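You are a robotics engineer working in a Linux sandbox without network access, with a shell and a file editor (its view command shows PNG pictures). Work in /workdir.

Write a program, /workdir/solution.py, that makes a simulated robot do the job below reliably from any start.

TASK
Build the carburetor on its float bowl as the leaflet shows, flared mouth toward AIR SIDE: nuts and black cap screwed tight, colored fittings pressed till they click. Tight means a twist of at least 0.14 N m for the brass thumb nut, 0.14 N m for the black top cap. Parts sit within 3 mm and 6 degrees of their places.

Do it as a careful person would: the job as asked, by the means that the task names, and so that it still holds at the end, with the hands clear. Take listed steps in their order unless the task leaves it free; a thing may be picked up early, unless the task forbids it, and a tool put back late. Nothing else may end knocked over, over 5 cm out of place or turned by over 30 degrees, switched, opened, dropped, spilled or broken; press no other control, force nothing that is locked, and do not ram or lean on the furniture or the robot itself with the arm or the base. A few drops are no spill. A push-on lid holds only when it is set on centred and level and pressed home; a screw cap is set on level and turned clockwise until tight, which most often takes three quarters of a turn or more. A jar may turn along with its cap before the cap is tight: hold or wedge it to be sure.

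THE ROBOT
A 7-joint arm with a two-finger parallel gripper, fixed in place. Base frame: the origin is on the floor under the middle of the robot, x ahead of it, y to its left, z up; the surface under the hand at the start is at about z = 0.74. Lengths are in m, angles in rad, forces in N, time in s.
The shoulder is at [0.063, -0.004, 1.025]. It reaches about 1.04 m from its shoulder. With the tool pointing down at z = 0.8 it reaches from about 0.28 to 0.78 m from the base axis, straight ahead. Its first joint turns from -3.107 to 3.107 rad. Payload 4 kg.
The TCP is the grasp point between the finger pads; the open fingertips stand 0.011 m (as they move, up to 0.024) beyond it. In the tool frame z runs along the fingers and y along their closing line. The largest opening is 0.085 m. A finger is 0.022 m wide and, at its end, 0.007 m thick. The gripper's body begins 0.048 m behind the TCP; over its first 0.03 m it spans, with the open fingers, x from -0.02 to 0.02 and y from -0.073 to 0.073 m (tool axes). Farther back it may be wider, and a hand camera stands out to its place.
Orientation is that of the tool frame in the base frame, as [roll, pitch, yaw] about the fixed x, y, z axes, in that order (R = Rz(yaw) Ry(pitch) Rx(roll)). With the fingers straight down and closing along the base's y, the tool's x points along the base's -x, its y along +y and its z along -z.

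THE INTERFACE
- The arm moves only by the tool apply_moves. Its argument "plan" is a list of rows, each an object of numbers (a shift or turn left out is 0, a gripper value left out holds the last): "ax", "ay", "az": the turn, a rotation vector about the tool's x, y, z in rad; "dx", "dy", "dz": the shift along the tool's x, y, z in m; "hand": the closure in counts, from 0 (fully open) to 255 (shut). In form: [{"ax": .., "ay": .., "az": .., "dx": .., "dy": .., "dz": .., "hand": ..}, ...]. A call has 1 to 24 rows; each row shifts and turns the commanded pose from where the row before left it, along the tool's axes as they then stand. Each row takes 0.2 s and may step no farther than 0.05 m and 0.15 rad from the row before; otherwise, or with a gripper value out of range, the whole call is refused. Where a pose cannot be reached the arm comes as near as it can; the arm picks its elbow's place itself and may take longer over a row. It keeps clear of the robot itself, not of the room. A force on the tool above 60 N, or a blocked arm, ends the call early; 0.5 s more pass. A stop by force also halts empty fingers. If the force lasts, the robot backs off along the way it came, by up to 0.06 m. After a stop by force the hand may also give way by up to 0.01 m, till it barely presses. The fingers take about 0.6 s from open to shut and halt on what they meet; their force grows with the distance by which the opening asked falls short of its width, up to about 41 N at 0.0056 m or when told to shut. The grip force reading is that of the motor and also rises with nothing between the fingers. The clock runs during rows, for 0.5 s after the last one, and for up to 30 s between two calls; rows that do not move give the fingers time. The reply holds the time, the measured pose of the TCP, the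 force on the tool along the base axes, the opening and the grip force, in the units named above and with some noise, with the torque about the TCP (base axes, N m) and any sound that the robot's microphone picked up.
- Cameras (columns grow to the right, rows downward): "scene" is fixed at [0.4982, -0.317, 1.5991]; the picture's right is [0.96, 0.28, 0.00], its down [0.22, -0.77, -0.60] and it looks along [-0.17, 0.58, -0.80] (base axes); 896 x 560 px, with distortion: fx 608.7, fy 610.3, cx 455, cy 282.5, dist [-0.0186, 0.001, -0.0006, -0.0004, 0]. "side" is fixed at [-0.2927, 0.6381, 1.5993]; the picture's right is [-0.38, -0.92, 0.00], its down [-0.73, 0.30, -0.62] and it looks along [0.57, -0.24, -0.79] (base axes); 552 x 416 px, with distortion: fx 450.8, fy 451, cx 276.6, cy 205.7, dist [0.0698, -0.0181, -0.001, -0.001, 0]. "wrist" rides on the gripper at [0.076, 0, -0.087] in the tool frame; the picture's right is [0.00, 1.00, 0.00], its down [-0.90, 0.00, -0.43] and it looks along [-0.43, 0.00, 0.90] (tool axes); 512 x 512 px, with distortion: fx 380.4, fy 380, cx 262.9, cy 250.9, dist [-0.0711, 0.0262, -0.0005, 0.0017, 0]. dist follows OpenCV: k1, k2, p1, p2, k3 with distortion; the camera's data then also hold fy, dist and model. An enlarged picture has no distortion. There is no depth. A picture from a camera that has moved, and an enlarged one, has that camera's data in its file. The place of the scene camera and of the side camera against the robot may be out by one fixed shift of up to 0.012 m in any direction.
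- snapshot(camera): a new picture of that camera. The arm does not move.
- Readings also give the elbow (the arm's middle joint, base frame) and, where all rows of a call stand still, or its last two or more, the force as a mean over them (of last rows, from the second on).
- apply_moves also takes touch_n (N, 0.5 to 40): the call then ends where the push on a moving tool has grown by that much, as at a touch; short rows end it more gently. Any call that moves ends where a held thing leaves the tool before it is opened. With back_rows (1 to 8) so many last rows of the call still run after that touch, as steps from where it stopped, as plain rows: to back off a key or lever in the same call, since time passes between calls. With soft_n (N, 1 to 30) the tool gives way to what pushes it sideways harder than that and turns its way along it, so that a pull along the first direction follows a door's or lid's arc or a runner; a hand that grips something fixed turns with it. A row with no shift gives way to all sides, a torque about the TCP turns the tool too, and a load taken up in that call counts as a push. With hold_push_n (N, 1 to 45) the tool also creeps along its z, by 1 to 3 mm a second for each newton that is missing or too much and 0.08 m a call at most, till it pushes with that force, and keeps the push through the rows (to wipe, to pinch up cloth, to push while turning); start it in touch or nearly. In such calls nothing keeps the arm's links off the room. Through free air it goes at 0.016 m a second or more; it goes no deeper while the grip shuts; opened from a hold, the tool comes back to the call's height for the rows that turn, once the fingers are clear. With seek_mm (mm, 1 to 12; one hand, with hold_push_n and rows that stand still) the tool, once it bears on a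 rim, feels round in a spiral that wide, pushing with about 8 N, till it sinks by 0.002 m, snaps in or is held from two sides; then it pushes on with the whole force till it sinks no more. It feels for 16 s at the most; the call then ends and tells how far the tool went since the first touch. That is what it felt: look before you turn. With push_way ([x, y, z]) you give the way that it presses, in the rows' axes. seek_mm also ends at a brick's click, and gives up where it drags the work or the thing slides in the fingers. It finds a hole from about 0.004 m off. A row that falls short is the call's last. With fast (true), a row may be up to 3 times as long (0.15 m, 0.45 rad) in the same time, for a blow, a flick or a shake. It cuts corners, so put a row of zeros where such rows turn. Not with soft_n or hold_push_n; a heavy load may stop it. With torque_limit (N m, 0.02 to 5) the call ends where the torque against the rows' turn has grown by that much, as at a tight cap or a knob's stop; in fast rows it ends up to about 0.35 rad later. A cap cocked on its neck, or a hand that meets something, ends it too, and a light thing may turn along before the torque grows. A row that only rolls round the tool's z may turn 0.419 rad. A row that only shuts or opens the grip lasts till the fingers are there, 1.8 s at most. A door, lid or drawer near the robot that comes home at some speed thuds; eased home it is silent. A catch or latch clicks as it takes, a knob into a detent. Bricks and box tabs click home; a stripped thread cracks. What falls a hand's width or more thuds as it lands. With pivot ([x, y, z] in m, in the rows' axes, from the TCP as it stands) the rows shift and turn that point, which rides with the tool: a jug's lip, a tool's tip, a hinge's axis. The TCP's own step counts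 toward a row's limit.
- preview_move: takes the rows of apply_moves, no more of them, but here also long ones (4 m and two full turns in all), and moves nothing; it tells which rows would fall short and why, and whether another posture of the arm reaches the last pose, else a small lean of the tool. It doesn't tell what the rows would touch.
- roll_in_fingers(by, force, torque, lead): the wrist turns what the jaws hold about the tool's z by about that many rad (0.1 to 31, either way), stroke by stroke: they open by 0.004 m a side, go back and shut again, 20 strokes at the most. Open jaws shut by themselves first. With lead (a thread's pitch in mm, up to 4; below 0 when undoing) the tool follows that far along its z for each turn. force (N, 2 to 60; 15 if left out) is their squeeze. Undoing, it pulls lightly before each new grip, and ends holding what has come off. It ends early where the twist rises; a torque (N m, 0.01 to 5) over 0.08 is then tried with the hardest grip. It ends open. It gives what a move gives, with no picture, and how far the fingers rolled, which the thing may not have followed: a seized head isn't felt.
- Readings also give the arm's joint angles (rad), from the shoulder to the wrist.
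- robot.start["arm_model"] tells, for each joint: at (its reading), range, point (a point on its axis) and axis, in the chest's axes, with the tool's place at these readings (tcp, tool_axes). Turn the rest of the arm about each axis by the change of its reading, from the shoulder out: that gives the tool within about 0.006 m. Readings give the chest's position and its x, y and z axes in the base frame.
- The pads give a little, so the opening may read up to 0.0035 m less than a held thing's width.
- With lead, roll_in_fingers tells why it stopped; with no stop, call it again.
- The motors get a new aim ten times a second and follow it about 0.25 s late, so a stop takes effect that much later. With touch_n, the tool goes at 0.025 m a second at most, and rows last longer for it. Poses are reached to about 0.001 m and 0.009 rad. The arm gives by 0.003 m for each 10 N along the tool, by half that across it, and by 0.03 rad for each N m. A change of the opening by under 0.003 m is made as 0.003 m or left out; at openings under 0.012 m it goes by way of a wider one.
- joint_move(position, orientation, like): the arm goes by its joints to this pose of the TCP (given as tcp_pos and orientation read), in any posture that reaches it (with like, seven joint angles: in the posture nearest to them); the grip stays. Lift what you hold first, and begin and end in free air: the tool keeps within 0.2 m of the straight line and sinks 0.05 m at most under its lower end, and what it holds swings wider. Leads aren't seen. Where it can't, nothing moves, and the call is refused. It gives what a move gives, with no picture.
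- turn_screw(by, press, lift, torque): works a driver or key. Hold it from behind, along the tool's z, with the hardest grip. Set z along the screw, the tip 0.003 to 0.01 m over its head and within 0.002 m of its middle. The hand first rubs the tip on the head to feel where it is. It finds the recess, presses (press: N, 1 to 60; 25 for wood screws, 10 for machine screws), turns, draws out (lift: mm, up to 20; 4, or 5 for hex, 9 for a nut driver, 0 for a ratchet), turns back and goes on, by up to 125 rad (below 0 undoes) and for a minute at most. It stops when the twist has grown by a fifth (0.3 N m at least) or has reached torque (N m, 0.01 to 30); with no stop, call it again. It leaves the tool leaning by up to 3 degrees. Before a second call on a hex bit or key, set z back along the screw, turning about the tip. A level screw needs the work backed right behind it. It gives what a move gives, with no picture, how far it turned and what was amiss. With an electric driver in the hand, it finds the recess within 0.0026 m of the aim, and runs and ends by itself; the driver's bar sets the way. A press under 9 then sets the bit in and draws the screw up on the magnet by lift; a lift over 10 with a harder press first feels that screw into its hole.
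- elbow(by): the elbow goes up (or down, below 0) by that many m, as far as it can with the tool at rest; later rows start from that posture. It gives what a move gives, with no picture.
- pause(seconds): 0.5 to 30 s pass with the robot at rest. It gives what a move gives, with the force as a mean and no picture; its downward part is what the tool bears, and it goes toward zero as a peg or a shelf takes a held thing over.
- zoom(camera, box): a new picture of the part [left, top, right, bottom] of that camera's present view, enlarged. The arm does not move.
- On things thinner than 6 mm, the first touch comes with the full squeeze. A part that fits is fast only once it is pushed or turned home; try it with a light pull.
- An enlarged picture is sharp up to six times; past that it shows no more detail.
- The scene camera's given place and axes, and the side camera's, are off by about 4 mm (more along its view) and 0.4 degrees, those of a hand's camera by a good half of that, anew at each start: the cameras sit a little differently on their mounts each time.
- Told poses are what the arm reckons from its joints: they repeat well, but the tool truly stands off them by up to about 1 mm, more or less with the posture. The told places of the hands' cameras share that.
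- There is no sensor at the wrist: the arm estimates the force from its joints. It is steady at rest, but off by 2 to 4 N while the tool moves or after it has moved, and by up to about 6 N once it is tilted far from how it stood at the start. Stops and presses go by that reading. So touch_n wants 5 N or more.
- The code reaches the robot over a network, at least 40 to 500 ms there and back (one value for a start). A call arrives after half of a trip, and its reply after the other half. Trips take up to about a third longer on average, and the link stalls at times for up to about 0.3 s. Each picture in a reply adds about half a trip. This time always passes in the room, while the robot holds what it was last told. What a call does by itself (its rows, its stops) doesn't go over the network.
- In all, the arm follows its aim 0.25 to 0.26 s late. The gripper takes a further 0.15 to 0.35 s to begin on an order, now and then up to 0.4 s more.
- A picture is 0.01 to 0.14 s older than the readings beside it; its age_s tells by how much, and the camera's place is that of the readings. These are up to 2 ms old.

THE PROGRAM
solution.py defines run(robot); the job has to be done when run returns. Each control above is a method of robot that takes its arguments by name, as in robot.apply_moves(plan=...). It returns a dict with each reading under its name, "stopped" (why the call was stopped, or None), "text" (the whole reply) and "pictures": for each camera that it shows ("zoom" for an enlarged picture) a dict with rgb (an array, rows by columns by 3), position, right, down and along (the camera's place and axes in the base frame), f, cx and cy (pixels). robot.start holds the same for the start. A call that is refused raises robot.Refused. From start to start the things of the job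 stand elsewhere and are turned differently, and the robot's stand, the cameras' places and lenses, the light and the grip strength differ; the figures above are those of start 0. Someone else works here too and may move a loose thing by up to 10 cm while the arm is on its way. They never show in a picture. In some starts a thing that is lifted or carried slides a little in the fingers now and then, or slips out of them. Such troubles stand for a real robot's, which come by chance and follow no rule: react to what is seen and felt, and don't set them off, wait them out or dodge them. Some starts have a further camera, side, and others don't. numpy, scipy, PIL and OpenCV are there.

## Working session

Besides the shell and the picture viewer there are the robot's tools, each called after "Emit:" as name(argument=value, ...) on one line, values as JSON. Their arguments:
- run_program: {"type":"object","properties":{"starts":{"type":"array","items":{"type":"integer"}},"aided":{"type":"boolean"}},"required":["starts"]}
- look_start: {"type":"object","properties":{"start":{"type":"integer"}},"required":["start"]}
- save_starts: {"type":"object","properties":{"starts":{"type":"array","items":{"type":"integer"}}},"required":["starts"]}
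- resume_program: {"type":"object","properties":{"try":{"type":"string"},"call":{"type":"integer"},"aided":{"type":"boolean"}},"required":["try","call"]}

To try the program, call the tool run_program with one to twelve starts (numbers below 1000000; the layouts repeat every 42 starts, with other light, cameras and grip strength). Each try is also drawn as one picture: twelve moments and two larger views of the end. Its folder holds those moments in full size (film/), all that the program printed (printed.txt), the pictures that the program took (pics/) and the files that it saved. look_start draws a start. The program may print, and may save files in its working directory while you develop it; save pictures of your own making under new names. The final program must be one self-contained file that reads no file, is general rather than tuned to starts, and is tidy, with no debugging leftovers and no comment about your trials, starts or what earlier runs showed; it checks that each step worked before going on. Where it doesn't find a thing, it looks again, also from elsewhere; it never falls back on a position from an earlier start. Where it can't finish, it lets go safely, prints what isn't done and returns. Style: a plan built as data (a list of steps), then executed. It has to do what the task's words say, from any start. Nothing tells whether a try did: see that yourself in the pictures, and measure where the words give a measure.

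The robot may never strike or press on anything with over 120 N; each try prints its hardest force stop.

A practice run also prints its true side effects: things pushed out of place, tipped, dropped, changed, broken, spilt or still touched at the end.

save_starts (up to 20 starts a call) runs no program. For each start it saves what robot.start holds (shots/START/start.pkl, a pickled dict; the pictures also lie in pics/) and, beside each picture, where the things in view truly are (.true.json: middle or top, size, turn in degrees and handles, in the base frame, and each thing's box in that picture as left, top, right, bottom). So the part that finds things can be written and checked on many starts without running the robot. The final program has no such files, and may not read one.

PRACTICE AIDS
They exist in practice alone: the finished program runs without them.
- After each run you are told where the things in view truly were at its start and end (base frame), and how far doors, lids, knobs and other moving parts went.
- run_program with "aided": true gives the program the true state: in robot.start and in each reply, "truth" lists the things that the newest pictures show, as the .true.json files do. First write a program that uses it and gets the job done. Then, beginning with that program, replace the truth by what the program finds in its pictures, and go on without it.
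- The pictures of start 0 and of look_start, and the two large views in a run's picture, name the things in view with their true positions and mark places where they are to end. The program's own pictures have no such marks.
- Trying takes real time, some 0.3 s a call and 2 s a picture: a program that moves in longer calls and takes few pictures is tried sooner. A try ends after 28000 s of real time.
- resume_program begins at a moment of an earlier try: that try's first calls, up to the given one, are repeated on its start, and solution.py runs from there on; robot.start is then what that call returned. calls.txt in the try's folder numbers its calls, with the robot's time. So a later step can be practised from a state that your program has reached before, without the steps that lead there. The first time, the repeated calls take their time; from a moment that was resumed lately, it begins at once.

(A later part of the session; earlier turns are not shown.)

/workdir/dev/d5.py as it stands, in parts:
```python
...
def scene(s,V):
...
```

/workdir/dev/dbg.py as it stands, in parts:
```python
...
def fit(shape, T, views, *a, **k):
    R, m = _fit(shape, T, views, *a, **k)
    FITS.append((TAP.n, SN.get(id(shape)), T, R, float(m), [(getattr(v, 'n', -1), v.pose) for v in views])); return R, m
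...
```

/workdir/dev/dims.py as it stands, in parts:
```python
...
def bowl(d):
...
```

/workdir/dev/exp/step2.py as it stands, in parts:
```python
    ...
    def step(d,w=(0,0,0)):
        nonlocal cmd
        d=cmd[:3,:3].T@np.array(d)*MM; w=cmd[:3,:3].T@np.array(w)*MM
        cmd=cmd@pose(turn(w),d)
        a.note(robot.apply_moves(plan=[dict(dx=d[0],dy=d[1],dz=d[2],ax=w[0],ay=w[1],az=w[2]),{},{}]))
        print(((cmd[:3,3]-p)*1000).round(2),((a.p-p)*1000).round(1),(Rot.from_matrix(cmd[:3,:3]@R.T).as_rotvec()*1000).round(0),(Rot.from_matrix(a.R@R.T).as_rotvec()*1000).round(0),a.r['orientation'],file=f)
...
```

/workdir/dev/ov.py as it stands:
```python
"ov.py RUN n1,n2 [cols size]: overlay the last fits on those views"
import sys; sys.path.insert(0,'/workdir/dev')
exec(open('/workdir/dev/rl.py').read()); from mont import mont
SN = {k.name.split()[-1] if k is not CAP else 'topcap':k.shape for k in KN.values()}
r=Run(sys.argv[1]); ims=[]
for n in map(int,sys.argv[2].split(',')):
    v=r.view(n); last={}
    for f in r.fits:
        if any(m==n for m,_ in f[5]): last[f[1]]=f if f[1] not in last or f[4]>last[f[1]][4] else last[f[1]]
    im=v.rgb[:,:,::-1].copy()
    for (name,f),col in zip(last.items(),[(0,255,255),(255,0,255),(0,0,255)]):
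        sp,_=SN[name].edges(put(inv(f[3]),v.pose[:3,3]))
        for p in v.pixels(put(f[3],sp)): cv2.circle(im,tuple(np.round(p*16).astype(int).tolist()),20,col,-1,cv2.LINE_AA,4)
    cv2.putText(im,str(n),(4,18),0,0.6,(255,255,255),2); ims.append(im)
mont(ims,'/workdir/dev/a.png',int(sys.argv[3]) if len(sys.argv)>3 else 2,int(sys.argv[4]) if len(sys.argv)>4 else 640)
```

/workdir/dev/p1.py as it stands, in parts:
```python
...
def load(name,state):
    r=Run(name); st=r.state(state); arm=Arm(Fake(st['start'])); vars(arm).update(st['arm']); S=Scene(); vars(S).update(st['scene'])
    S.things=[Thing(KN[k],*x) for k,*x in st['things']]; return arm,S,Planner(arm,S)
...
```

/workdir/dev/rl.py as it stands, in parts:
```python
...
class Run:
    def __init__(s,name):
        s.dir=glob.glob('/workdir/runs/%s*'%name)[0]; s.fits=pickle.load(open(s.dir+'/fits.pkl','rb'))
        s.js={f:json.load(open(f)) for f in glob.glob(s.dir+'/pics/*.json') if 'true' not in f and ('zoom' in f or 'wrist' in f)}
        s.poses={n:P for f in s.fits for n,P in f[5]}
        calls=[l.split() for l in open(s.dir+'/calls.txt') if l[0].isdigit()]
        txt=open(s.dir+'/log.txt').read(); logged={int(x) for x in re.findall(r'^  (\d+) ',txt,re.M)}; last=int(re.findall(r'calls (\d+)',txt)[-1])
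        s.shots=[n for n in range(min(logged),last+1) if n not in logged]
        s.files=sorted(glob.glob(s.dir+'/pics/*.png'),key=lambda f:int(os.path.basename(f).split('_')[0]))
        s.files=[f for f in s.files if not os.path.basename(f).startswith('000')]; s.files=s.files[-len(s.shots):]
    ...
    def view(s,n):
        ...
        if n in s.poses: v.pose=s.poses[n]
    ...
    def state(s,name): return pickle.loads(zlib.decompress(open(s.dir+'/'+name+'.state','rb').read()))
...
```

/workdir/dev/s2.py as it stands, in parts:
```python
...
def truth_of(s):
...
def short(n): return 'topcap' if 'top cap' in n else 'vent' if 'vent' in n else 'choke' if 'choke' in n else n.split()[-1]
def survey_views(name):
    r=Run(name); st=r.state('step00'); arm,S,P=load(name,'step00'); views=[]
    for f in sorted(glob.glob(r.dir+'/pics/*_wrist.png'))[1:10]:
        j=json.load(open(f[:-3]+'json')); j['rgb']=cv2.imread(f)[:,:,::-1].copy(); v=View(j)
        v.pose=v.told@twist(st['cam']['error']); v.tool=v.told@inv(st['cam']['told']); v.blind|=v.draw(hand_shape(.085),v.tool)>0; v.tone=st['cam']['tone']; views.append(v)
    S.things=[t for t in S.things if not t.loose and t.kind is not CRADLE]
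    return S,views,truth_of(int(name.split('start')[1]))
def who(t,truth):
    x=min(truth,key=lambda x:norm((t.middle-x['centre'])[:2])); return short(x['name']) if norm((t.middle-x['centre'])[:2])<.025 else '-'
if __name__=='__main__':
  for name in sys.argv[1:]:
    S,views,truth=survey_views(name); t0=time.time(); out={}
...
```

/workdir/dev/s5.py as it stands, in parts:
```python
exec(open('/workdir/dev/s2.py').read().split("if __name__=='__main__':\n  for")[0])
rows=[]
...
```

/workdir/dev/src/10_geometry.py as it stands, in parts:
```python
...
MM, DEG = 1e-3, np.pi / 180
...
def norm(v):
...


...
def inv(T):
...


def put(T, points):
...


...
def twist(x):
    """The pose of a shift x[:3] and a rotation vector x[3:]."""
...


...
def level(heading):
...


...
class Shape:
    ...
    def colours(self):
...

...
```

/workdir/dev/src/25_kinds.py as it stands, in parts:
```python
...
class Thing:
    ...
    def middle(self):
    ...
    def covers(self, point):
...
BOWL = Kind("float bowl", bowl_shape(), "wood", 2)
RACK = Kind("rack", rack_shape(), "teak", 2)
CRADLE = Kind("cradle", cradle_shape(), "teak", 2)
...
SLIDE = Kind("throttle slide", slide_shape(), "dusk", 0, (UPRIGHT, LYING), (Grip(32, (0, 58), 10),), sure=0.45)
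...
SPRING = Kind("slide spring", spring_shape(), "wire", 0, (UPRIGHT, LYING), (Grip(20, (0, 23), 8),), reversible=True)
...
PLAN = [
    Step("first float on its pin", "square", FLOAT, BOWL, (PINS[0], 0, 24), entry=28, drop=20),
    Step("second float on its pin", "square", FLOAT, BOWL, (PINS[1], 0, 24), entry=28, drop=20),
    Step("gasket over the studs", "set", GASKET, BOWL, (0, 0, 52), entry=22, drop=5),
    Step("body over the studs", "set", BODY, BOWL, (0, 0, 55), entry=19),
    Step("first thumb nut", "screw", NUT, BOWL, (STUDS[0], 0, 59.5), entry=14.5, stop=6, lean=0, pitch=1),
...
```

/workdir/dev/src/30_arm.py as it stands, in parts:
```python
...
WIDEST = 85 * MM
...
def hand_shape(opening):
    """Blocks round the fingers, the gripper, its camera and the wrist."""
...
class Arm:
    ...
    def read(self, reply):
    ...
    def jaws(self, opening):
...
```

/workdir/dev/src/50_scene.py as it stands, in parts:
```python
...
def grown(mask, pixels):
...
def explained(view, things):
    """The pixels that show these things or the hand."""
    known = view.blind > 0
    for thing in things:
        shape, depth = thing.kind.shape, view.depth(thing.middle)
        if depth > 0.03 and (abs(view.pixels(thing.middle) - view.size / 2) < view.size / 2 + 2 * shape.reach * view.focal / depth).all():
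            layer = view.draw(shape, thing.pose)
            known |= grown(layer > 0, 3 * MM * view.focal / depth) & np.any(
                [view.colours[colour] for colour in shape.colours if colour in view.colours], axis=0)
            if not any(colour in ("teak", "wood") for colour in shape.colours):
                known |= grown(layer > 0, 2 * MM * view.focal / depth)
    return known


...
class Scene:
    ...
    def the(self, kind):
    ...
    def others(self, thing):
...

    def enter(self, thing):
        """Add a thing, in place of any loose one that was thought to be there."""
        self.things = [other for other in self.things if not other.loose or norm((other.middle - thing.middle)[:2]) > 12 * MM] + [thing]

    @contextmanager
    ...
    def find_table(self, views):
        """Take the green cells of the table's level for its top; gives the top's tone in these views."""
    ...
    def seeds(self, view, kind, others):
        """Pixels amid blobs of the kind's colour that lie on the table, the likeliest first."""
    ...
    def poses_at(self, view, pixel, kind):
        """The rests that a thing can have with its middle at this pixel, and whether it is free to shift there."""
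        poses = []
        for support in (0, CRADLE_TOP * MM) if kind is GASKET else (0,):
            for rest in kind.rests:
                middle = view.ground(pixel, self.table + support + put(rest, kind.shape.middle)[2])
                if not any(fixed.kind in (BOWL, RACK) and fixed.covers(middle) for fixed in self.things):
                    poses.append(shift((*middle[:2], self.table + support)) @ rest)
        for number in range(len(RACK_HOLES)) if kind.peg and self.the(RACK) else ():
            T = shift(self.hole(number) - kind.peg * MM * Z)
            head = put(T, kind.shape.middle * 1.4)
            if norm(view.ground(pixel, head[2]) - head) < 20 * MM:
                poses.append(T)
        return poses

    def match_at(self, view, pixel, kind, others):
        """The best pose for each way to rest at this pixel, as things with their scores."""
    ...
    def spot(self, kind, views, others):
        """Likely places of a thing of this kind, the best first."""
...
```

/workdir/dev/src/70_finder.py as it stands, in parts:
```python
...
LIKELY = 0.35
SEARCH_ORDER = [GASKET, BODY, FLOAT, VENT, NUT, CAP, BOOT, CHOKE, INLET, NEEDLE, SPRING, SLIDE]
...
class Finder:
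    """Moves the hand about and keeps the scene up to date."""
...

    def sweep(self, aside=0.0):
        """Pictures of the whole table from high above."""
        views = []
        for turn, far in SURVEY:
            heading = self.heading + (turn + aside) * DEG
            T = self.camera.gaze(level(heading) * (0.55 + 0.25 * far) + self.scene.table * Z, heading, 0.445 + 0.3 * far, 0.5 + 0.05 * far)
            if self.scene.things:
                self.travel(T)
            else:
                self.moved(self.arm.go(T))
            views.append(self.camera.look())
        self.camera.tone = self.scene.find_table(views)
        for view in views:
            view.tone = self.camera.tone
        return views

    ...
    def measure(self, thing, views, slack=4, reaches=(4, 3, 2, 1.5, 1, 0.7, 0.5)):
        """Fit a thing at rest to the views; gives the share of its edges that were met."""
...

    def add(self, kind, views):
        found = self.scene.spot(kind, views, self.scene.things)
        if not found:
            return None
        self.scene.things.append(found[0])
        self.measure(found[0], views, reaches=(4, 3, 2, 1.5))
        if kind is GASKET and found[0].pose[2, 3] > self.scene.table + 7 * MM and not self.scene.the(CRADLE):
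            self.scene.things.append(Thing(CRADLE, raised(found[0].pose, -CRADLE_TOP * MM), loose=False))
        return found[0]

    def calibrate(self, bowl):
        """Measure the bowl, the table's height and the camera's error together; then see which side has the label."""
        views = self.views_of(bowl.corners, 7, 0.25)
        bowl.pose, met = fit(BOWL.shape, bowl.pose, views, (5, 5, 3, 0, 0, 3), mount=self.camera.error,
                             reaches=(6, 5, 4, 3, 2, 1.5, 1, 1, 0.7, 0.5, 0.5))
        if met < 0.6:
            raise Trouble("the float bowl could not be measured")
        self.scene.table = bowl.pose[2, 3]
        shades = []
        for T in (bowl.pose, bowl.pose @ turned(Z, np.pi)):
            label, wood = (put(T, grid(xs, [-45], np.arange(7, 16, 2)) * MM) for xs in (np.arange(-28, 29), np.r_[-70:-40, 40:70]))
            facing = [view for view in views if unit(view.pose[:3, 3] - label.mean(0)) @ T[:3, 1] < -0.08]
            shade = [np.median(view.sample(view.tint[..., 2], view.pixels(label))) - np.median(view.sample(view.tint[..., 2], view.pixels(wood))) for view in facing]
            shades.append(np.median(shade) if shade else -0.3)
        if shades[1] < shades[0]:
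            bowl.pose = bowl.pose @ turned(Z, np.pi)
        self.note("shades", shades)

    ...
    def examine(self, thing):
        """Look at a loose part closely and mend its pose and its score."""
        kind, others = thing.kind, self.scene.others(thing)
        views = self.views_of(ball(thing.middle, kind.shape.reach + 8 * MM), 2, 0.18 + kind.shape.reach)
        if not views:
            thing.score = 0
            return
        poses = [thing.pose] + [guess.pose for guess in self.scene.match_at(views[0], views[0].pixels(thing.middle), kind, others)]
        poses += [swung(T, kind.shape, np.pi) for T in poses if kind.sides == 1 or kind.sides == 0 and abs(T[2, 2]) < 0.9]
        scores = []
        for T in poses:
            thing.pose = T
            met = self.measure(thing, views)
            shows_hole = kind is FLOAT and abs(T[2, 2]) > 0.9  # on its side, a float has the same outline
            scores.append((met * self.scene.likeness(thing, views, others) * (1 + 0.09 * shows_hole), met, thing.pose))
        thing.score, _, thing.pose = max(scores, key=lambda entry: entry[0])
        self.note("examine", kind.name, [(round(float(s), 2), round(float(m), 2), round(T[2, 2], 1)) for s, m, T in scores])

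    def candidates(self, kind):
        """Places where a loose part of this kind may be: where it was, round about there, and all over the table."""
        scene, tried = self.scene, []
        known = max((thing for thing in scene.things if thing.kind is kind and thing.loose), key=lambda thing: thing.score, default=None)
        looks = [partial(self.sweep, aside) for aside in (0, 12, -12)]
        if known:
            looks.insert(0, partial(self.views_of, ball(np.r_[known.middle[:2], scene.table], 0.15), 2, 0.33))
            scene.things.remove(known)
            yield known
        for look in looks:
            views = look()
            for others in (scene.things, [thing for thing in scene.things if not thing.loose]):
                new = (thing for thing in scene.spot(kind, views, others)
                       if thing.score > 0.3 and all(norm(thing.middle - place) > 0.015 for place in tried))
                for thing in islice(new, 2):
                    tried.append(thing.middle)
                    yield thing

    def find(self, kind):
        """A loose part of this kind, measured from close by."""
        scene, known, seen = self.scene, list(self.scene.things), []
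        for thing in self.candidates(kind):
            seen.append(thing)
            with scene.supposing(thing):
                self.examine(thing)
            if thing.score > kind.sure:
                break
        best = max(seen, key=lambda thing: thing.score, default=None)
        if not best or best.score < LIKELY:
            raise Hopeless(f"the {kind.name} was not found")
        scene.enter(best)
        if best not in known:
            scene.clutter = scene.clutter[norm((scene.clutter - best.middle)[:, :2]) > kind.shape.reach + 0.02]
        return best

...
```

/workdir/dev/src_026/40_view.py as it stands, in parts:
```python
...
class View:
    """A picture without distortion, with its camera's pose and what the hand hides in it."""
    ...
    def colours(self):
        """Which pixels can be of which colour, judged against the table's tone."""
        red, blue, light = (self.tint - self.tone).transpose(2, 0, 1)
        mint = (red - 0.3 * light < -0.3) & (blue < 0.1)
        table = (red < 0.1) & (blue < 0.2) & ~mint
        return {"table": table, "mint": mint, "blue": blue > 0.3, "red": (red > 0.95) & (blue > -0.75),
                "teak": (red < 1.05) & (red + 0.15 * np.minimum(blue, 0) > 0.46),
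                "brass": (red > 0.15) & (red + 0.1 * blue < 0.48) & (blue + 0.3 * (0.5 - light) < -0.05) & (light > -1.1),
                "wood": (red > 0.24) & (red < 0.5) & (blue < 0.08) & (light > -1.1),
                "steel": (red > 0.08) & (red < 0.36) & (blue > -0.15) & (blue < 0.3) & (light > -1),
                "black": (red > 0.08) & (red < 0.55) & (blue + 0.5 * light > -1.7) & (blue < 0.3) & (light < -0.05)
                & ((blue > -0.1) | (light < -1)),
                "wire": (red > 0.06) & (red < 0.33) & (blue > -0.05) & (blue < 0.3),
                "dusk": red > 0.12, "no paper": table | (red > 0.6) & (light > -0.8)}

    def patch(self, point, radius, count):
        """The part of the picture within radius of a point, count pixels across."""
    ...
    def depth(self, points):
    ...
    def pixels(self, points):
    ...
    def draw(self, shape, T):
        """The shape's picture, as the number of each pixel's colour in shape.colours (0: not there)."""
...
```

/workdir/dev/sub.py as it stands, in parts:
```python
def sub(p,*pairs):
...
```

View /workdir/dev/a.png

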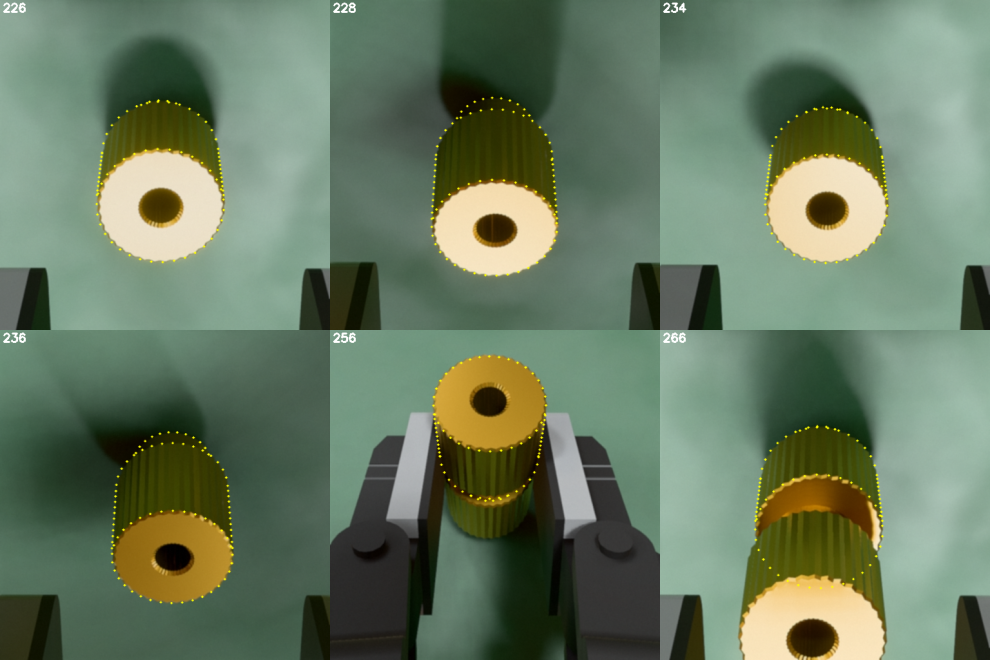

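```bash
cd /workdir; grep "^thing slide spring" runs/031_start46/log.txt; sed -n '/^== 11/,$p' runs/031_start46/log.txt | grep "^#" | cut -c1-140 | head -8; sed -n '/^== 11/,$p' runs/031_start46/log.txt | head -8 | cut -c1-100; echo; cat runs/031_start60/log.txt | tail -22 | cut -c1-120; echo; sed -n '/^== 4/,/^== 5/p' runs/031_start23/log.txt | grep -B9 -A3 "passed its limit" | cut -c1-130 | grep -v "^# hold" | head -50
```

```text
thing slide spring 0.69 [-364.7 -160.7    9.9] up -0.0 -150
# examine slide spring [(0.01, 0.24, -0.0), (0.1, 0.24, 1.0), (0.13, 0.29, 0.0), (0.02, 0.22, -0.0), (0.13, 0.29, -0.0)]
# examine slide spring [(0.04, 0.13, -0.0), (0.04, 0.13, 1.0), (0.04, 0.11, 0.0), (0.04, 0.12, 0.0), (0.04, 0.13, -0.0)]
# examine slide spring [(0.0, 0.1, -0.0), (0.0, 0.1, 1.0), (0.0, 0.12, 0.0), (0.0, 0.11, -0.0), (0.0, 0.13, -0.0)]
# examine slide spring [(0.13, 0.24, -0.0), (0.15, 0.34, 1.0), (0.3, 0.49, -0.0), (0.12, 0.22, 0.0), (0.35, 0.58, 0.0)]
# examine slide spring [(0.0, 0.0, 0.0), (0.0, 0.0, 1.0), (0.0, 0.0, 0.0), (0.0, 0.0, 0.0), (0.0, 0.0, 0.0)]
# examine slide spring [(0.0, 0.3, -0.0), (0.0, 0.28, 1.0), (0.0, 0.12, -0.0), (0.0, 0.22, -0.0), (0.0, 0.16, 0.0)]
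# examine slide spring [(0.19, 0.34, -0.0), (0.17, 0.34, 1.0), (0.19, 0.33, 0.0), (0.12, 0.22, 0.0), (0.2, 0.34, 0.0)]
# examine slide spring [(0.01, 0.19, 0.0), (0.0, 0.13, 1.0), (0.0, 0.12, -0.0), (0.01, 0.18, -0.0), (0.0, 0.12, -0.0)]
== 11 spring in the slide call 1125 cpu 106 wall 2262
  1126 joint {} z=122.1 F=[ 1.3 -0.7  1.3] tz=-0.210 w=18.0 g=0  
  1127 joint {} z=97.2 F=[ 1.4 -1.8  1.7] tz=-0.140 w=18.0 g=0  
  1129 joint {} z=94.4 F=[ 1.1 -1.5  0.7] tz=-0.170 w=18.0 g=0  
# examine slide spring [(0.01, 0.24, -0.0), (0.1, 0.24, 1.0), (0.13, 0.29, 0.0), (0.02, 0.22, -0.0),
  1131 joint {} z=209.8 F=[-0.1 -2.9 -0.7] tz=0.020 w=18.0 g=0  
  1133 joint {} z=192.1 F=[ 0.3 -2.7  1.8] tz=-0.200 w=18.0 g=0  
  1135 joint {} z=97.2 F=[-0.7 -1.9  0.7] tz=0.000 w=18.0 g=0  

  6 joint {} z=389.3 F=[0.1 0.6 0.5] tz=-0.100 w=85.1 g=0  
  8 joint {} z=411.0 F=[ 0.4 -1.7  1.9] tz=0.130 w=85.1 g=0  
  10 joint {} z=410.7 F=[ 2.7 -2.2  1.7] tz=0.260 w=85.1 g=0  
  12 joint {} z=410.2 F=[ 3.  -1.1  0.1] tz=0.260 w=85.1 g=0  
  14 joint {} z=410.6 F=[4.  1.  0.5] tz=0.360 w=85.1 g=0  
  - joint_move REFUSED it found no way there; nothing moved [ 1.7  0.2  0.   1.5  0.1  1.  -0.2] [ 1.5  0.3 -0.   1.5  0
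  16 apply {'n': 12} z=388.6 F=[ 1.6  1.1 -0.1] tz=0.090 w=85.1 g=0  
  18 joint {} z=389.3 F=[0.4 0.6 1.7] tz=-0.050 w=85.1 g=0  
  22 joint {} z=389.1 F=[1.1 1.3 1.6] tz=0.000 w=85.1 g=0  
  23 joint {} z=190.6 F=[ 0.7  0.6 -0.6] tz=0.100 w=85.1 g=0  
  24 joint {} z=189.9 F=[-0.3 -1.3 -0.2] tz=0.080 w=85.1 g=0  
  26 joint {} z=189.9 F=[0.6 0.6 0.5] tz=-0.030 w=85.1 g=0  
  27 joint {} z=181.6 F=[ 0.2 -0.3  1.3] tz=0.020 w=85.1 g=0  
  28 joint {} z=181.7 F=[-0.6 -0.7  0.1] tz=0.030 w=85.1 g=0  
  30 joint {} z=181.4 F=[ 1.6 -0.5  0.8] tz=0.040 w=85.1 g=0  
  32 joint {} z=190.3 F=[ 0.2 -1.3  1.2] tz=0.110 w=85.1 g=0  
  34 joint {} z=190.3 F=[ 1.2 -0.1 -0.1] tz=-0.110 w=85.1 g=0  
  36 joint {} z=178.4 F=[ 4.2  1.2 -0.7] tz=0.460 w=85.1 g=0  
  38 joint {} z=178.5 F=[-0.3 -2.5  1.8] tz=0.170 w=85.1 g=0  
  40 apply {'n': 5} z=213.5 F=[ 1.6 -1.6  0.1] tz=0.020 w=85.1 g=0  
  41 joint {} z=330.3 F=[ 1.8 -0.3 -0.8] tz=0.010 w=85.1 g=0  
cpu 4 calls 41 wall 85 {'apply_moves': array([3., 3., 0.]), 'joint_move': array([20., 55.,  0.]), 'snapshot': array([11.

  - joint_move REFUSED it found no way there; nothing moved [ 1.7  1.   0.   1.3  0.9  1.5 -2.4] [ 1.4  0.7 -0.   1.6  0.8  0.7  1
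  291 apply {'n': 24} z=115.2 F=[-1.   1.4 -1.1] tz=-0.280 w=21.6 g=36  
  292 apply {'n': 16} z=128.1 F=[-3.5  1.4 -1.1] tz=-0.220 w=21.6 g=36  
  293 joint {} z=50.1 F=[-3.7 -6.9 27.6] tz=-0.140 w=21.6 g=36  
#   err [-0.3  1.  -1.4] tilt 0/0 
  295 apply {'n': 6} z=49.3 F=[-7.1  1.8 54.2] tz=-0.130 w=21.6 g=36  
#   err [-0.9  0.7 -0.9] tilt 1/1 
  297 apply {'n': 6} z=49.2 F=[-3.   0.   1.3] tz=-0.330 w=21.6 g=36 stopped in row 3: the force on the tool passed its limit at 6
# trouble the arm was stopped: stopped in row 3: the force on the tool passed its limit at 60 N (the readings are from after the s
  298 apply {'n': 4} z=118.0 F=[-1.6  0.8 -0.7] tz=-0.250 w=21.6 g=36  {'stops so far': '1, the hardest at 60 N'}
  299 joint {} z=42.9 F=[-0.5  1.2 -2.2] tz=0.050 w=21.6 g=36  {'stops so far': '1, the hardest at 60 N'}
--
  - joint_move REFUSED it found no way there; nothing moved [ 1.7  1.2  0.   1.2  0.9  1.4 -2.5] [ 1.5  0.6 -0.   2.2  1.4  0.5  0
  357 apply {'n': 24} z=66.7 F=[-1.7  0.3 -0.5] tz=-0.240 w=21.6 g=36  {'stops so far': '1, the hardest at 60 N'}
  358 apply {'n': 24} z=46.2 F=[0.2 0.6 4.3] tz=-0.200 w=21.6 g=36  {'stops so far': '1, the hardest at 60 N'}
  359 apply {'n': 6} z=40.6 F=[-0.2  1.4  9. ] tz=-0.390 w=21.6 g=36  {'stops so far': '1, the hardest at 60 N'}
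#   err [28.1 -2.4 15.9] tilt 0/32 !!
  361 apply {'n': 3} z=40.2 F=[ 0.1 -2.6 33.9] tz=-0.360 w=21.6 g=36  {'stops so far': '1, the hardest at 60 N'}
#   err [29.9 -1.9 15.9] tilt 0/31 !!
  363 apply {'n': 4} z=38.8 F=[-1.3  0.8 -2.4] tz=-0.280 w=21.6 g=36 stopped in row 4: the force on the tool passed its limit at 6
# trouble the arm was stopped: stopped in row 4: the force on the tool passed its limit at 62 N (the readings are from after the s
  364 apply {'n': 4} z=110.3 F=[-0.9  1.  -0.5] tz=-0.200 w=21.6 g=36  {'stops so far': '2, the hardest at 62 N'}
  365 joint {} z=35.8 F=[-3.6  2.7 -1.3] tz=-0.300 w=21.6 g=36  {'stops so far': '2, the hardest at 62 N'}
```

```bash
cd /workdir; python3 dev/ov.py 031_start60 25,29,33,37 2 480; cp dev/a.png dev/b.png; cat > dev/s6.py <<'EOF'
exec(open('/workdir/dev/s2.py').read().split("if __name__=='__main__':\n  for")[0])
S,views,truth=survey_views('031_start46'); tr=[x for x in truth if short(x['name'])=='spring'][0]; p=np.array(tr['centre'])
vs=sorted([v for v in views if v.depth(p)>0],key=lambda v:norm(v.pixels(p)-256))[:4]
rows=[]
for v in vs:
    q=v.patch(p,.05,250); print(v.pixels(p),v.tone)
    rows.append(np.vstack([q.rgb,np.dstack([q.colours['wire'],q.colours['table'],q.blind>0]).astype(np.uint8)*255]))
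cv2.imwrite('/workdir/dev/a.png',np.hstack(rows)[:,:,::-1])
EOF
python3 dev/s6.py
```

```text
Traceback (most recent call last):
  File "/workdir/dev/s6.py", line 2, in <module>
    S,views,truth=survey_views('031_start46'); tr=[x for x in truth if short(x['name'])=='spring'][0]; p=np.array(tr['centre'])
                                                  ~~~~~~~~~~~~~~~~~~~~~~~~~~~~~~~~~~~~~~~~~~~~~~~~^^^
IndexError: list index out of range
```

View /workdir/dev/b.png

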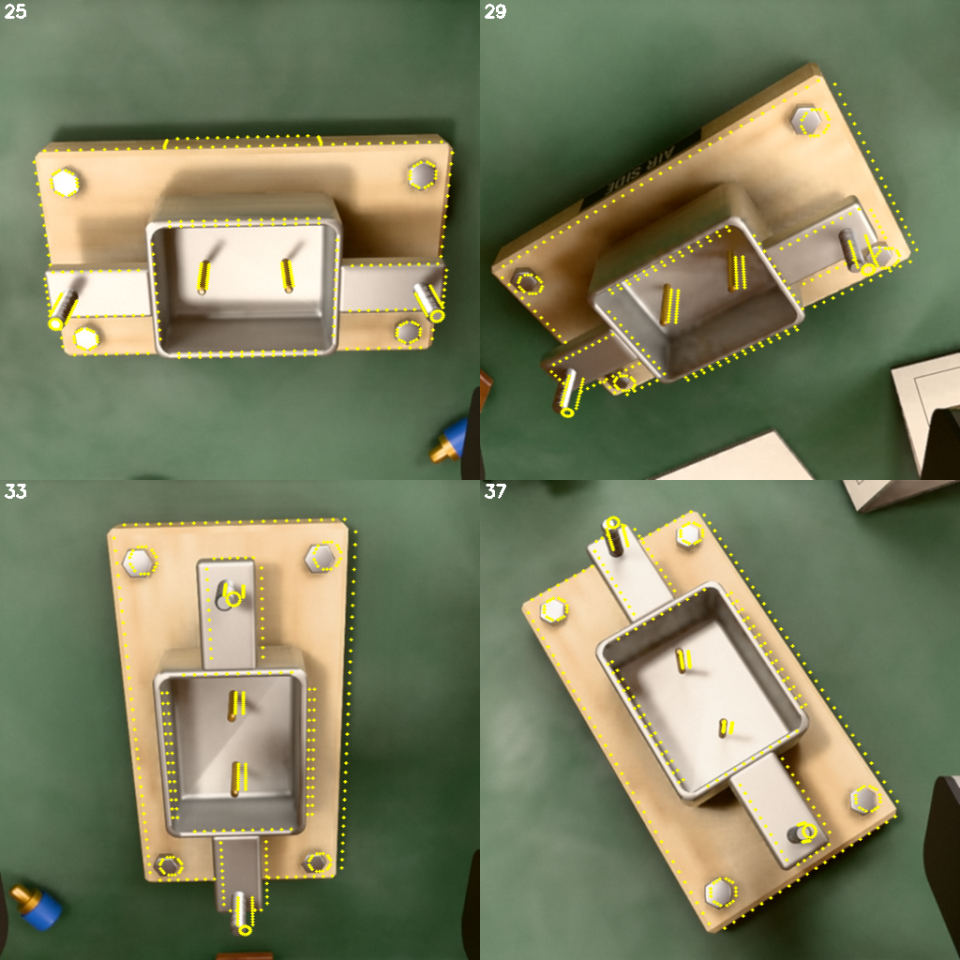

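View /workdir/dev/a.png

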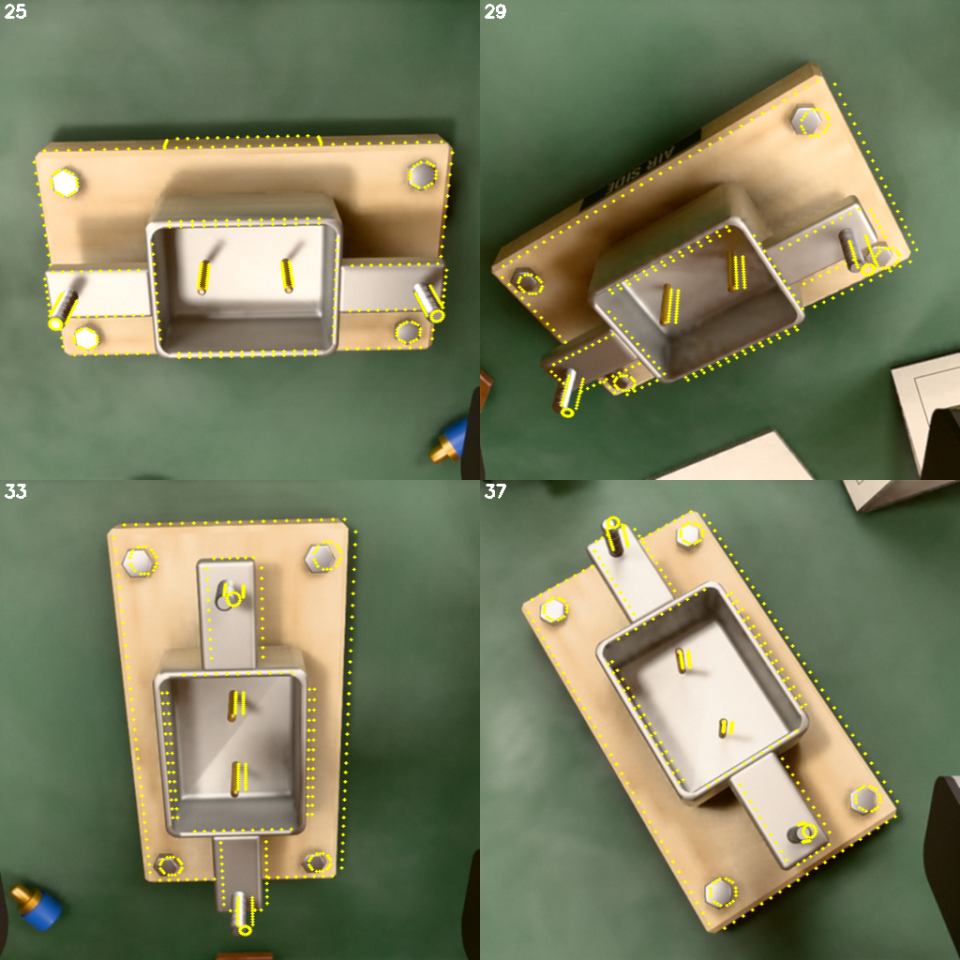

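```bash
cd /workdir; sed -i "s/truth_of(int(name.split('start')\[1\]))/truth_of(int(name.split('start')[1])%42)/" dev/s2.py; cat > dev/c2.py <<'EOF'
exec(open('/workdir/dev/rl.py').read())
import sys,time
def case(name):
    r=Run(name); f=[f for f in r.fits if f[1]=='bowl' and len(f[5])==7][0]
    return f[2],[r.view(n) for n,_ in f[5]],f[4]
def cal(T,views,reaches,rounds=1):
    for v in views: v.pose=v.told
    e=np.zeros(6)
    for _ in range(rounds): T,met=fit(BOWL.shape,T,views,(5,5,3,0,0,3),mount=e,reaches=reaches)
    return T,met,e
if __name__=='__main__':
  for name in sys.argv[1:]:
    T,views,m=case(name); print(name,'was %.2f'%m)
    for reaches,rounds in (((6,5,4,3,2,1.5,1,1,.7,.5,.5),1),((6,5,4,3,2,1.5,1,1,.7,.5,.5),2),((12,12,10,10,8,8,6,6,5,5,4,4,3,3,2,1.5,1,1,.7,.5,.5),1)):
        R,met,e=cal(T,views,reaches,rounds); print('  %.2f'%met,(R-T)[:3,3]/MM,'z %.4f'%R[2,3],e[:3]/MM,e[3:]/DEG)
EOF
python3 dev/c2.py 031_start60 031_start61 031_start64 031_start46 031_start23; grep -h "^error" runs/03[01]_*/log.txt | cut -c1-70; python3 dev/s6.py
```

```text
031_start60 was 0.48
  0.48 [-0.08 -2.69 -0.29] z 0.7395 [-0.23  1.08 -2.63] [-0.22  0.41 -0.15]
  0.92 [ 0.09 -4.51  0.23] z 0.7401 [ 2.55  2.85 -3.42] [-0.04  0.15 -0.43]
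  0.92 [ 0.1  -4.51  0.23] z 0.7401 [ 2.55  2.85 -3.42] [-0.04  0.15 -0.43]
031_start61 was 0.91
  0.91 [ 2.31  0.01 -1.92] z 0.7379 [-0.62 -2.48  0.31] [ 0.13 -0.12  0.19]
  0.91 [ 2.32  0.01 -1.92] z 0.7379 [-0.62 -2.48  0.3 ] [ 0.13 -0.12  0.18]
  0.91 [ 2.32  0.01 -1.91] z 0.7379 [-0.62 -2.49  0.29] [ 0.13 -0.12  0.18]
031_start64 was 0.93
  0.93 [ 1.47 -0.78 -0.44] z 0.7397 [ 2.17 -0.86  0.52] [ 0.03 -0.2   0.32]
  0.93 [ 1.48 -0.78 -0.47] z 0.7397 [ 2.15 -0.92  0.55] [ 0.02 -0.19  0.32]
  0.92 [ 1.48 -0.78 -0.47] z 0.7397 [ 2.15 -0.92  0.55] [ 0.02 -0.19  0.32]
031_start46 was 0.94
  0.94 [-0.14  2.01 -0.83] z 0.7388 [-1.14 -0.19 -0.95] [ 0.09 -0.06 -0.12]
  0.93 [-0.14  2.01 -0.82] z 0.7388 [-1.15 -0.17 -0.96] [ 0.09 -0.06 -0.11]
  0.93 [-0.14  2.01 -0.82] z 0.7388 [-1.14 -0.17 -0.96] [ 0.09 -0.06 -0.11]
031_start23 was 0.94
  0.94 [-0.34 -0.14 -0.6 ] z 0.7390 [-1.51 -0.75 -1.56] [-0.02  0.02  0.02]
  0.94 [-0.34 -0.13 -0.6 ] z 0.7390 [-1.51 -0.75 -1.56] [-0.02  0.02  0.02]
  0.94 [-0.34 -0.13 -0.6 ] z 0.7390 [-1.51 -0.75 -1.56] [-0.02  0.02  0.02]
error [ 1.5 -2.2  1.1 -2.8 -1.3  2.1] table 0.7391 clutter 4081
error [-1.8  0.   1.5 -2.1 -2.5  3.7] table 0.7396 clutter 7751
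error [ 1.9 -0.  -0.7  1.7 -1.1 -3.8] table 0.7388 clutter 2819
error [-1.4  1.1  2.2 -2.1  0.9 -2.5] table 0.7393 clutter 29
error [ 1.   0.4 -3.1 -0.2  4.8 -1. ] table 0.7390 clutter 4159
error [-2.4 -0.  -0.1  3.7 -1.1 -1. ] table 0.7386 clutter 433
error [-1.4  1.  -5.2  2.9  2.5 -1.5] table 0.7408 clutter 4154
error [ -0.5  -2.1   5.   -1.    2.7 -10.2] table 0.7391 clutter 4482
error [-2.2  0.7  3.4 -2.2 -1.1 -0.8] table 0.7390 clutter 304
error [ 0.8  0.4 -1.1  3.5 -4.9  7.1] table 0.7388 clutter 4586
error [-1.6  1.5 -0.5  0.6  0.7 -5.2] table 0.7387 clutter 315
error [ 1.5  0.6 -0.8  1.2 -1.1 -0.1] table 0.7403 clutter 1066
error [-1.5 -0.8 -1.6 -0.4  0.3  0.4] table 0.7390 clutter 0
error [-0.6 -2.9  1.3  2.1 -0.1 -3.7] table 0.7389 clutter 520
error [ 1.1 -1.2  1.9  0.1  0.8 -2.3] table 0.7389 clutter 851
error [ 1.7  1.6  1.   2.5 -1.2  9.5] table 0.7395 clutter 5461
error [-0.9  1.5  3.4 -1.2 -1.2  2.8] table 0.7391 clutter 4625
error [-1.1 -0.2 -1.   1.6 -1.  -2. ] table 0.7388 clutter 1265
error [-2.3  0.1  2.9 -0.9 -2.5 -2.8] table 0.7394 clutter 2073
error [ 0.5  1.3 -3.1 -0.1 -0.2 -0. ] table 0.7393 clutter 0
error [-0.6 -2.5  0.3  2.2 -2.1  3.3] table 0.7379 clutter 1165
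error [ 0.1  0.2 -1.2  1.1 -1.  -3. ] table 0.7392 clutter 362
error [ 2.2 -0.9  0.5  0.5 -3.4  5.6] table 0.7397 clutter 276
[295.5  372.42] [-0.2 -0.2  4.8]
[163.13 387.03] [-0.2 -0.2  4.8]
[424.63 414.99] [-0.2 -0.2  4.8]
[ 49.98 457.98] [-0.2 -0.2  4.8]
```

View /workdir/dev/a.png

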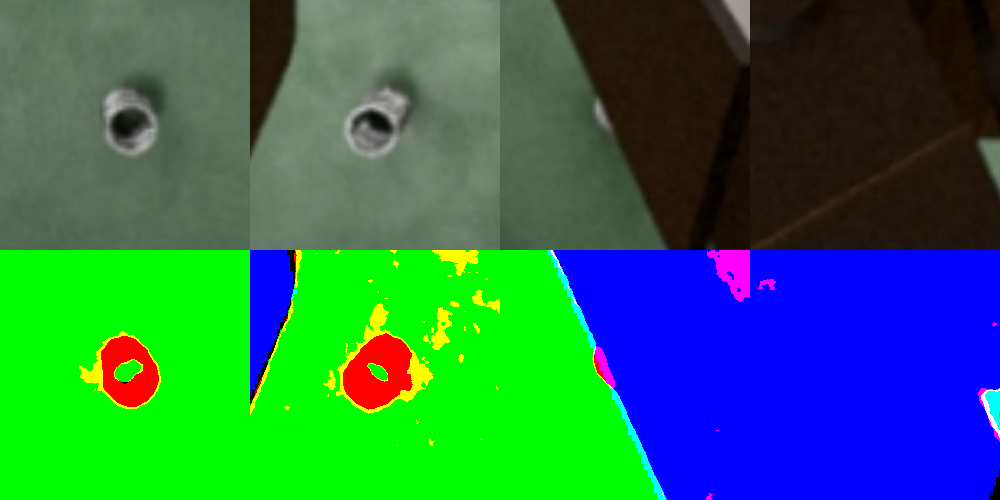

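```bash
cd /workdir; grep "^thing" runs/031_start46/log.txt | cut -c1-90; cat > dev/s6.py <<'EOF'
exec(open('/workdir/dev/s2.py').read().split("if __name__=='__main__':\n  for")[0])
S,views,truth=survey_views('031_start46'); tr=[x for x in truth if short(x['name'])=='spring'][0]; p=np.array(tr['centre'])
print(put(inv(S.the(BOWL).pose),p)/MM)
_,S2,_=load('031_start46','step00'); others=[t for t in S2.things if t.kind not in (SPRING,SLIDE)]
for v in views:
    s=S.seeds(v,SPRING,others); d=[norm(x-v.pixels(p)) for x in s]
    print(len(s),np.argmin(d) if d else None,min(d,default=0))
    if d and min(d)<10: print('   ',[round(float(t.score),2) for t in S.match_at(v,s[np.argmin(d)],SPRING,others)])
c=S.spot(SPRING,views,others); print([(round(float(t.score),2),who(t,truth),np.round(t.middle[:2],2).tolist()) for t in c[:9]])
EOF
python3 dev/s6.py
```

```text
thing float bowl 0.78 [ 0.  0. 37.] up 1.0 0
thing leaflet stand 0.61 [-222.   245.7  134. ] up 1.0 8
thing leaflet stand 0.63 [240.6 212.8 134. ] up 1.0 180
thing rack 0.76 [255.3  -0.6  14.5] up 1.0 -1
thing gasket 0.67 [-345.5 -167.4   15.5] up 1.0 180
thing cradle 0.00 [-345.5 -167.4    7. ] up 1.0 180
thing carburetor body 0.81 [-141.6 -113.4   39. ] up 1.0 160
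thing float 0.88 [-474.6  -69.9   11.7] up 0.0 -151
thing float 0.85 [  37.2 -122.2   11.5] up 0.0 -152
thing yellow vent cap 0.87 [284.8  -0.2  33.2] up 1.0 45
thing thumb nut 0.90 [-80.4  83.6  10.5] up 0.0 -152
thing thumb nut 0.89 [-321.6   64.8   10.7] up -0.0 -152
thing black top cap 0.77 [351.   71.8  17.8] up 1.0 45
thing red cable boot 0.86 [136.8  25.9   7.9] up -0.0 -151
thing blue choke plunger 0.78 [ 329.  -113.7    8.1] up -0.0 -157
thing white fuel inlet 0.77 [344.8  -0.2  38.4] up 1.0 45
thing jet needle 0.64 [165.5   2.1  37.6] up 1.0 45
thing slide spring 0.69 [-364.7 -160.7    9.9] up -0.0 -150
thing throttle slide 0.90 [103.7 -93.6  28.9] up 1.0 45
[   2.15 -208.92   13.23]
12 0 1.510554539185458
    [0.74, 0.75]
12 0 1.347769501556908
    [0.67, 0.75]
10 4 58.831825407372776
10 3 170.64112971162388
12 1 97.85689394355585
10 3 125.94071564708679
11 4 259.5948228541825
8 3 75.17760130869469
12 4 161.91868723138842
[(0.68, 'spring', [0.33, 0.23]), (0.68, 'spring', [0.33, 0.23]), (0.67, 'spring', [0.33, 0.23]), (0.54, '-', [0.7, 0.66]), (0.51, '-', [0.38, 0.9]), (0.5, '-', [-0.04, 0.52]), (0.47, '-', [-0.03, 0.53]), (0.38, '-', [0.09, 0.45]), (0.34, '-', [0.22, 0.32])]
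```

```bash
cd /workdir; sed -n '/^== 11/,$p' runs/031_start46/log.txt | grep "^#" | python3 -c "
import sys
print([max(x[0] for x in eval(l[l.index('['):])) for l in sys.stdin if 'examine' in l])"; cat > dev/s7.py <<'EOF'
exec(open('/workdir/dev/s2.py').read().split("if __name__=='__main__':\n  for")[0])
name='031_start46'; r=Run(name); st=r.state('step11'); arm,S,P=load(name,'step11'); truth=truth_of(4); p=np.array([.326,.228,.752])
files=[f for f in r.files if 'wrist' in f][9:]; print(len(files))
S.things=[t for t in S.things if t.kind is not SPRING]; rows=[]
for k in range(0,len(files),9):
    views=[]
    for f in files[k:k+9]:
        j=json.load(open(f[:-3]+'json')); j['rgb']=cv2.imread(f)[:,:,::-1].copy(); v=View(j)
        v.pose=v.told@twist(st['cam']['error']); v.tool=v.told@inv(st['cam']['told']); v.blind|=v.draw(hand_shape(.018),v.tool)>0; views.append(v)
    tone=S.find_table(views)
    for v in views: v.tone=tone
    c=S.spot(SPRING,views,S.things); print([(round(float(t.score),2),who(t,truth),np.round(t.middle[:2],2).tolist()) for t in c[:7]])
    vs=sorted([v for v in views if v.depth(p)>0],key=lambda v:norm(v.pixels(p)-256))[:3]
    for v in vs:
        q=v.patch(p,.05,110); rows.append(np.vstack([q.rgb,np.dstack([q.colours['wire'],q.colours['table'],q.blind>0]).astype(np.uint8)*255]))
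cv2.imwrite('/workdir/dev/a.png',np.hstack(rows)[:,:,::-1])
EOF
python3 dev/s7.py
```

```text
[0.13, 0.04, 0.0, 0.35, 0.0, 0.0, 0.2, 0.01]
27
[(0.77, '-', [0.73, 0.56]), (0.59, '-', [0.74, 0.55]), (0.58, '-', [0.7, 0.66]), (0.53, '-', [0.7, 0.61]), (0.52, '-', [0.38, 0.9]), (0.5, '-', [0.74, 0.56]), (0.5, '-', [0.74, 0.56])]
[(0.75, '-', [0.9, 0.39]), (0.69, '-', [0.83, 0.46]), (0.66, '-', [0.79, 0.49]), (0.66, '-', [0.8, 0.49]), (0.64, '-', [0.76, 0.53]), (0.58, '-', [0.9, 0.39]), (0.55, '-', [0.82, 0.46])]
[(0.82, '-', [0.91, 0.38]), (0.79, '-', [0.88, 0.41]), (0.71, '-', [0.8, 0.49]), (0.65, '-', [0.73, 0.55]), (0.65, '-', [0.91, 0.38]), (0.62, '-', [0.87, 0.42]), (0.57, '-', [0.8, 0.49])]
```

View /workdir/dev/a.png

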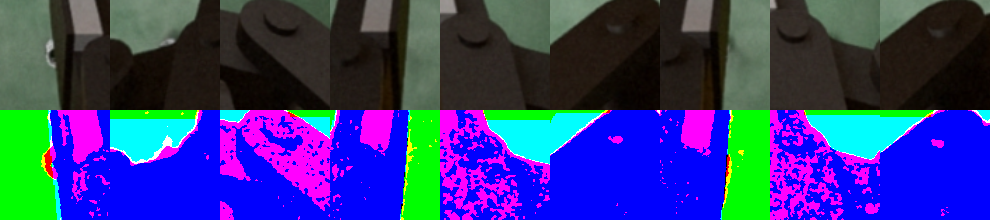

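```bash
cd /workdir; python3 - <<'EOF'
import sys; sys.path.insert(0,'dev')
from sub import sub
sub('40_view.py','''"brass": (red > 0.15) &''','''"brass": (red - 0.1 * np.minimum(blue + 0.3, 0) > 0.15) &''')
sub('50_scene.py','''            known |= grown(layer > 0, 3 * MM * view.focal / depth) & np.any(''','''            known |= grown(layer > 0, max(3 * MM, 0.04 * shape.reach) * view.focal / depth) & np.any(''',
'''                if not any(fixed.kind in (BOWL, RACK) and fixed.covers(middle) for fixed in self.things):''',
'''                if support or not any(fixed.kind in (BOWL, RACK, CRADLE) and fixed.covers(middle) for fixed in self.things):''')
sub('70_finder.py','''    def sweep(self, aside=0.0):
        """Pictures of the whole table from high above."""
        views = []
''','''    def sweep(self, aside=0.0, out=0.0):
        """Pictures of the whole table from high above."""
        views = []
''','''level(heading) * (0.55 + 0.25 * far) + self.scene.table * Z, heading, 0.445 + 0.3 * far, 0.5 + 0.05 * far)''',
'''level(heading) * (0.55 + 0.25 * far + out) + self.scene.table * Z, heading,
                                 0.445 + 0.3 * far + out, 0.5 + 0.05 * far)''',
'''    def add(self, kind, views):
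        found = self.scene.spot(kind, views, self.scene.things)
        if not found:
            return None
        self.scene.things.append(found[0])
        self.measure(found[0], views, reaches=(4, 3, 2, 1.5))
''','''    def sight(self, kind, views, others):
        """Likely places of a thing of this kind, judged by colour and by edges, the best first."""
        found = [thing for thing in self.scene.spot(kind, views, others)[:8] if thing.score > 0.2]
        merits = [thing.score * (1 + self.measure(thing, views, reaches=(4, 3, 2, 1.5))) for thing in found]
        self.merits = [(thing, merit / thing.score - 1) for thing, merit in zip(found, merits)]
        return [found[k] for k in np.argsort(merits)[::-1]]

    def add(self, kind, views):
        found = self.sight(kind, views, self.scene.things)
        if not found:
            return None
        self.scene.things.append(found[0])
''','''        bowl.pose, met = fit(BOWL.shape, bowl.pose, views, (5, 5, 3, 0, 0, 3), mount=self.camera.error,
                             reaches=(6, 5, 4, 3, 2, 1.5, 1, 1, 0.7, 0.5, 0.5))
        if met < 0.6:
''','''        for widest in (12, 6, 20, 6):
            bowl.pose, met = fit(BOWL.shape, bowl.pose, views, (5, 5, 3, 0, 0, 3), mount=self.camera.error,
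                                 reaches=np.r_[np.linspace(widest, 2, 15), 1.5, 1, 1, 0.7, 0.5, 0.5])
            if met > 0.8:
                break
        if met < 0.6:
''','''        kind, others = thing.kind, self.scene.others(thing)
''','''        kind, others, before = thing.kind, self.scene.others(thing), thing.score
''','''        thing.score, _, thing.pose = max(scores, key=lambda entry: entry[0])
''','''        score, met, thing.pose = max(scores, key=lambda entry: entry[0])
        thing.score = max(score, 0.85 * before * met)
''','''        looks = [partial(self.sweep, aside) for aside in (0, 12, -12)]
''','''        looks = [partial(self.sweep, aside, out) for aside, out in ((0, 0), (12, -0.08), (-12, 0.05))]
''','''        for look in looks:
            views = look()
''','''        self.arm.jaws(WIDEST)
        for look in looks:
            views = look()
''','''                new = (thing for thing in scene.spot(kind, views, others)
                       if thing.score > 0.3 and all(norm(thing.middle - place) > 0.015 for place in tried))
''','''                new = (thing for thing in self.sight(kind, views, others) if all(norm(thing.middle - place) > 0.015 for place in tried))
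''','''        scene.enter(best)
''','''        for thing in seen:
            if thing.score > LIKELY and not scene.loose_at(thing):
                scene.enter(thing)
        scene.enter(best)
''')
sub('50_scene.py','''    def enter(self, thing):
        """Add a thing, in place of any loose one that was thought to be there."""
        self.things = [other for other in self.things if not other.loose or norm((other.middle - thing.middle)[:2]) > 12 * MM] + [thing]
''','''    def loose_at(self, thing):
        return [other for other in self.things if other.loose and norm((other.middle - thing.middle)[:2]) < 12 * MM]

    def enter(self, thing):
        """Add a thing, in place of any loose one that was thought to be there."""
        self.things = [other for other in self.things if other not in self.loose_at(thing)] + [thing]
''')
EOF
cat > dev/s4.py <<'EOF'
exec(open('/workdir/dev/s2.py').read().split("if __name__=='__main__':\n  for")[0])
for name in sys.argv[1:]:
    S,views,truth=survey_views(name); f=Finder.__new__(Finder); f.scene=S; out=[]; rec=[]
    for kind in SEARCH_ORDER:
        for _ in range(sum(step.kind is kind for step in PLAN)):
            t=f.add(kind,views); rec.append((short(kind.name),[(x.score,m,who(x,truth)) for x,m in getattr(f,'merits',[])]))
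            if not t or who(t,truth)!=short(kind.name): out.append((kind.name,t and who(t,truth),t and round(t.score,2)))
    pickle.dump(rec,open('/workdir/dev/rec_%s.pkl'%name,'wb'))
    if out: print(name,out,flush=True)
EOF
sed -i "s#s.dir=glob.glob('/workdir/runs/%s\*'%name)\[0\]#s.dir=sorted(glob.glob('/workdir/runs/%s*'%name))[0]#" dev/rl.py
cd dev; rm cand_*.pkl; L=$(cd ../runs; ls -d 031_* 030_* 026_start1[0-4] | grep -v start60); time (echo $L | xargs -n 7 -P 2 python3 s4.py 2>&1 | tail -20)
```

```text
real	9m21.512s
user	18m3.816s
sys	0m0.783s
```

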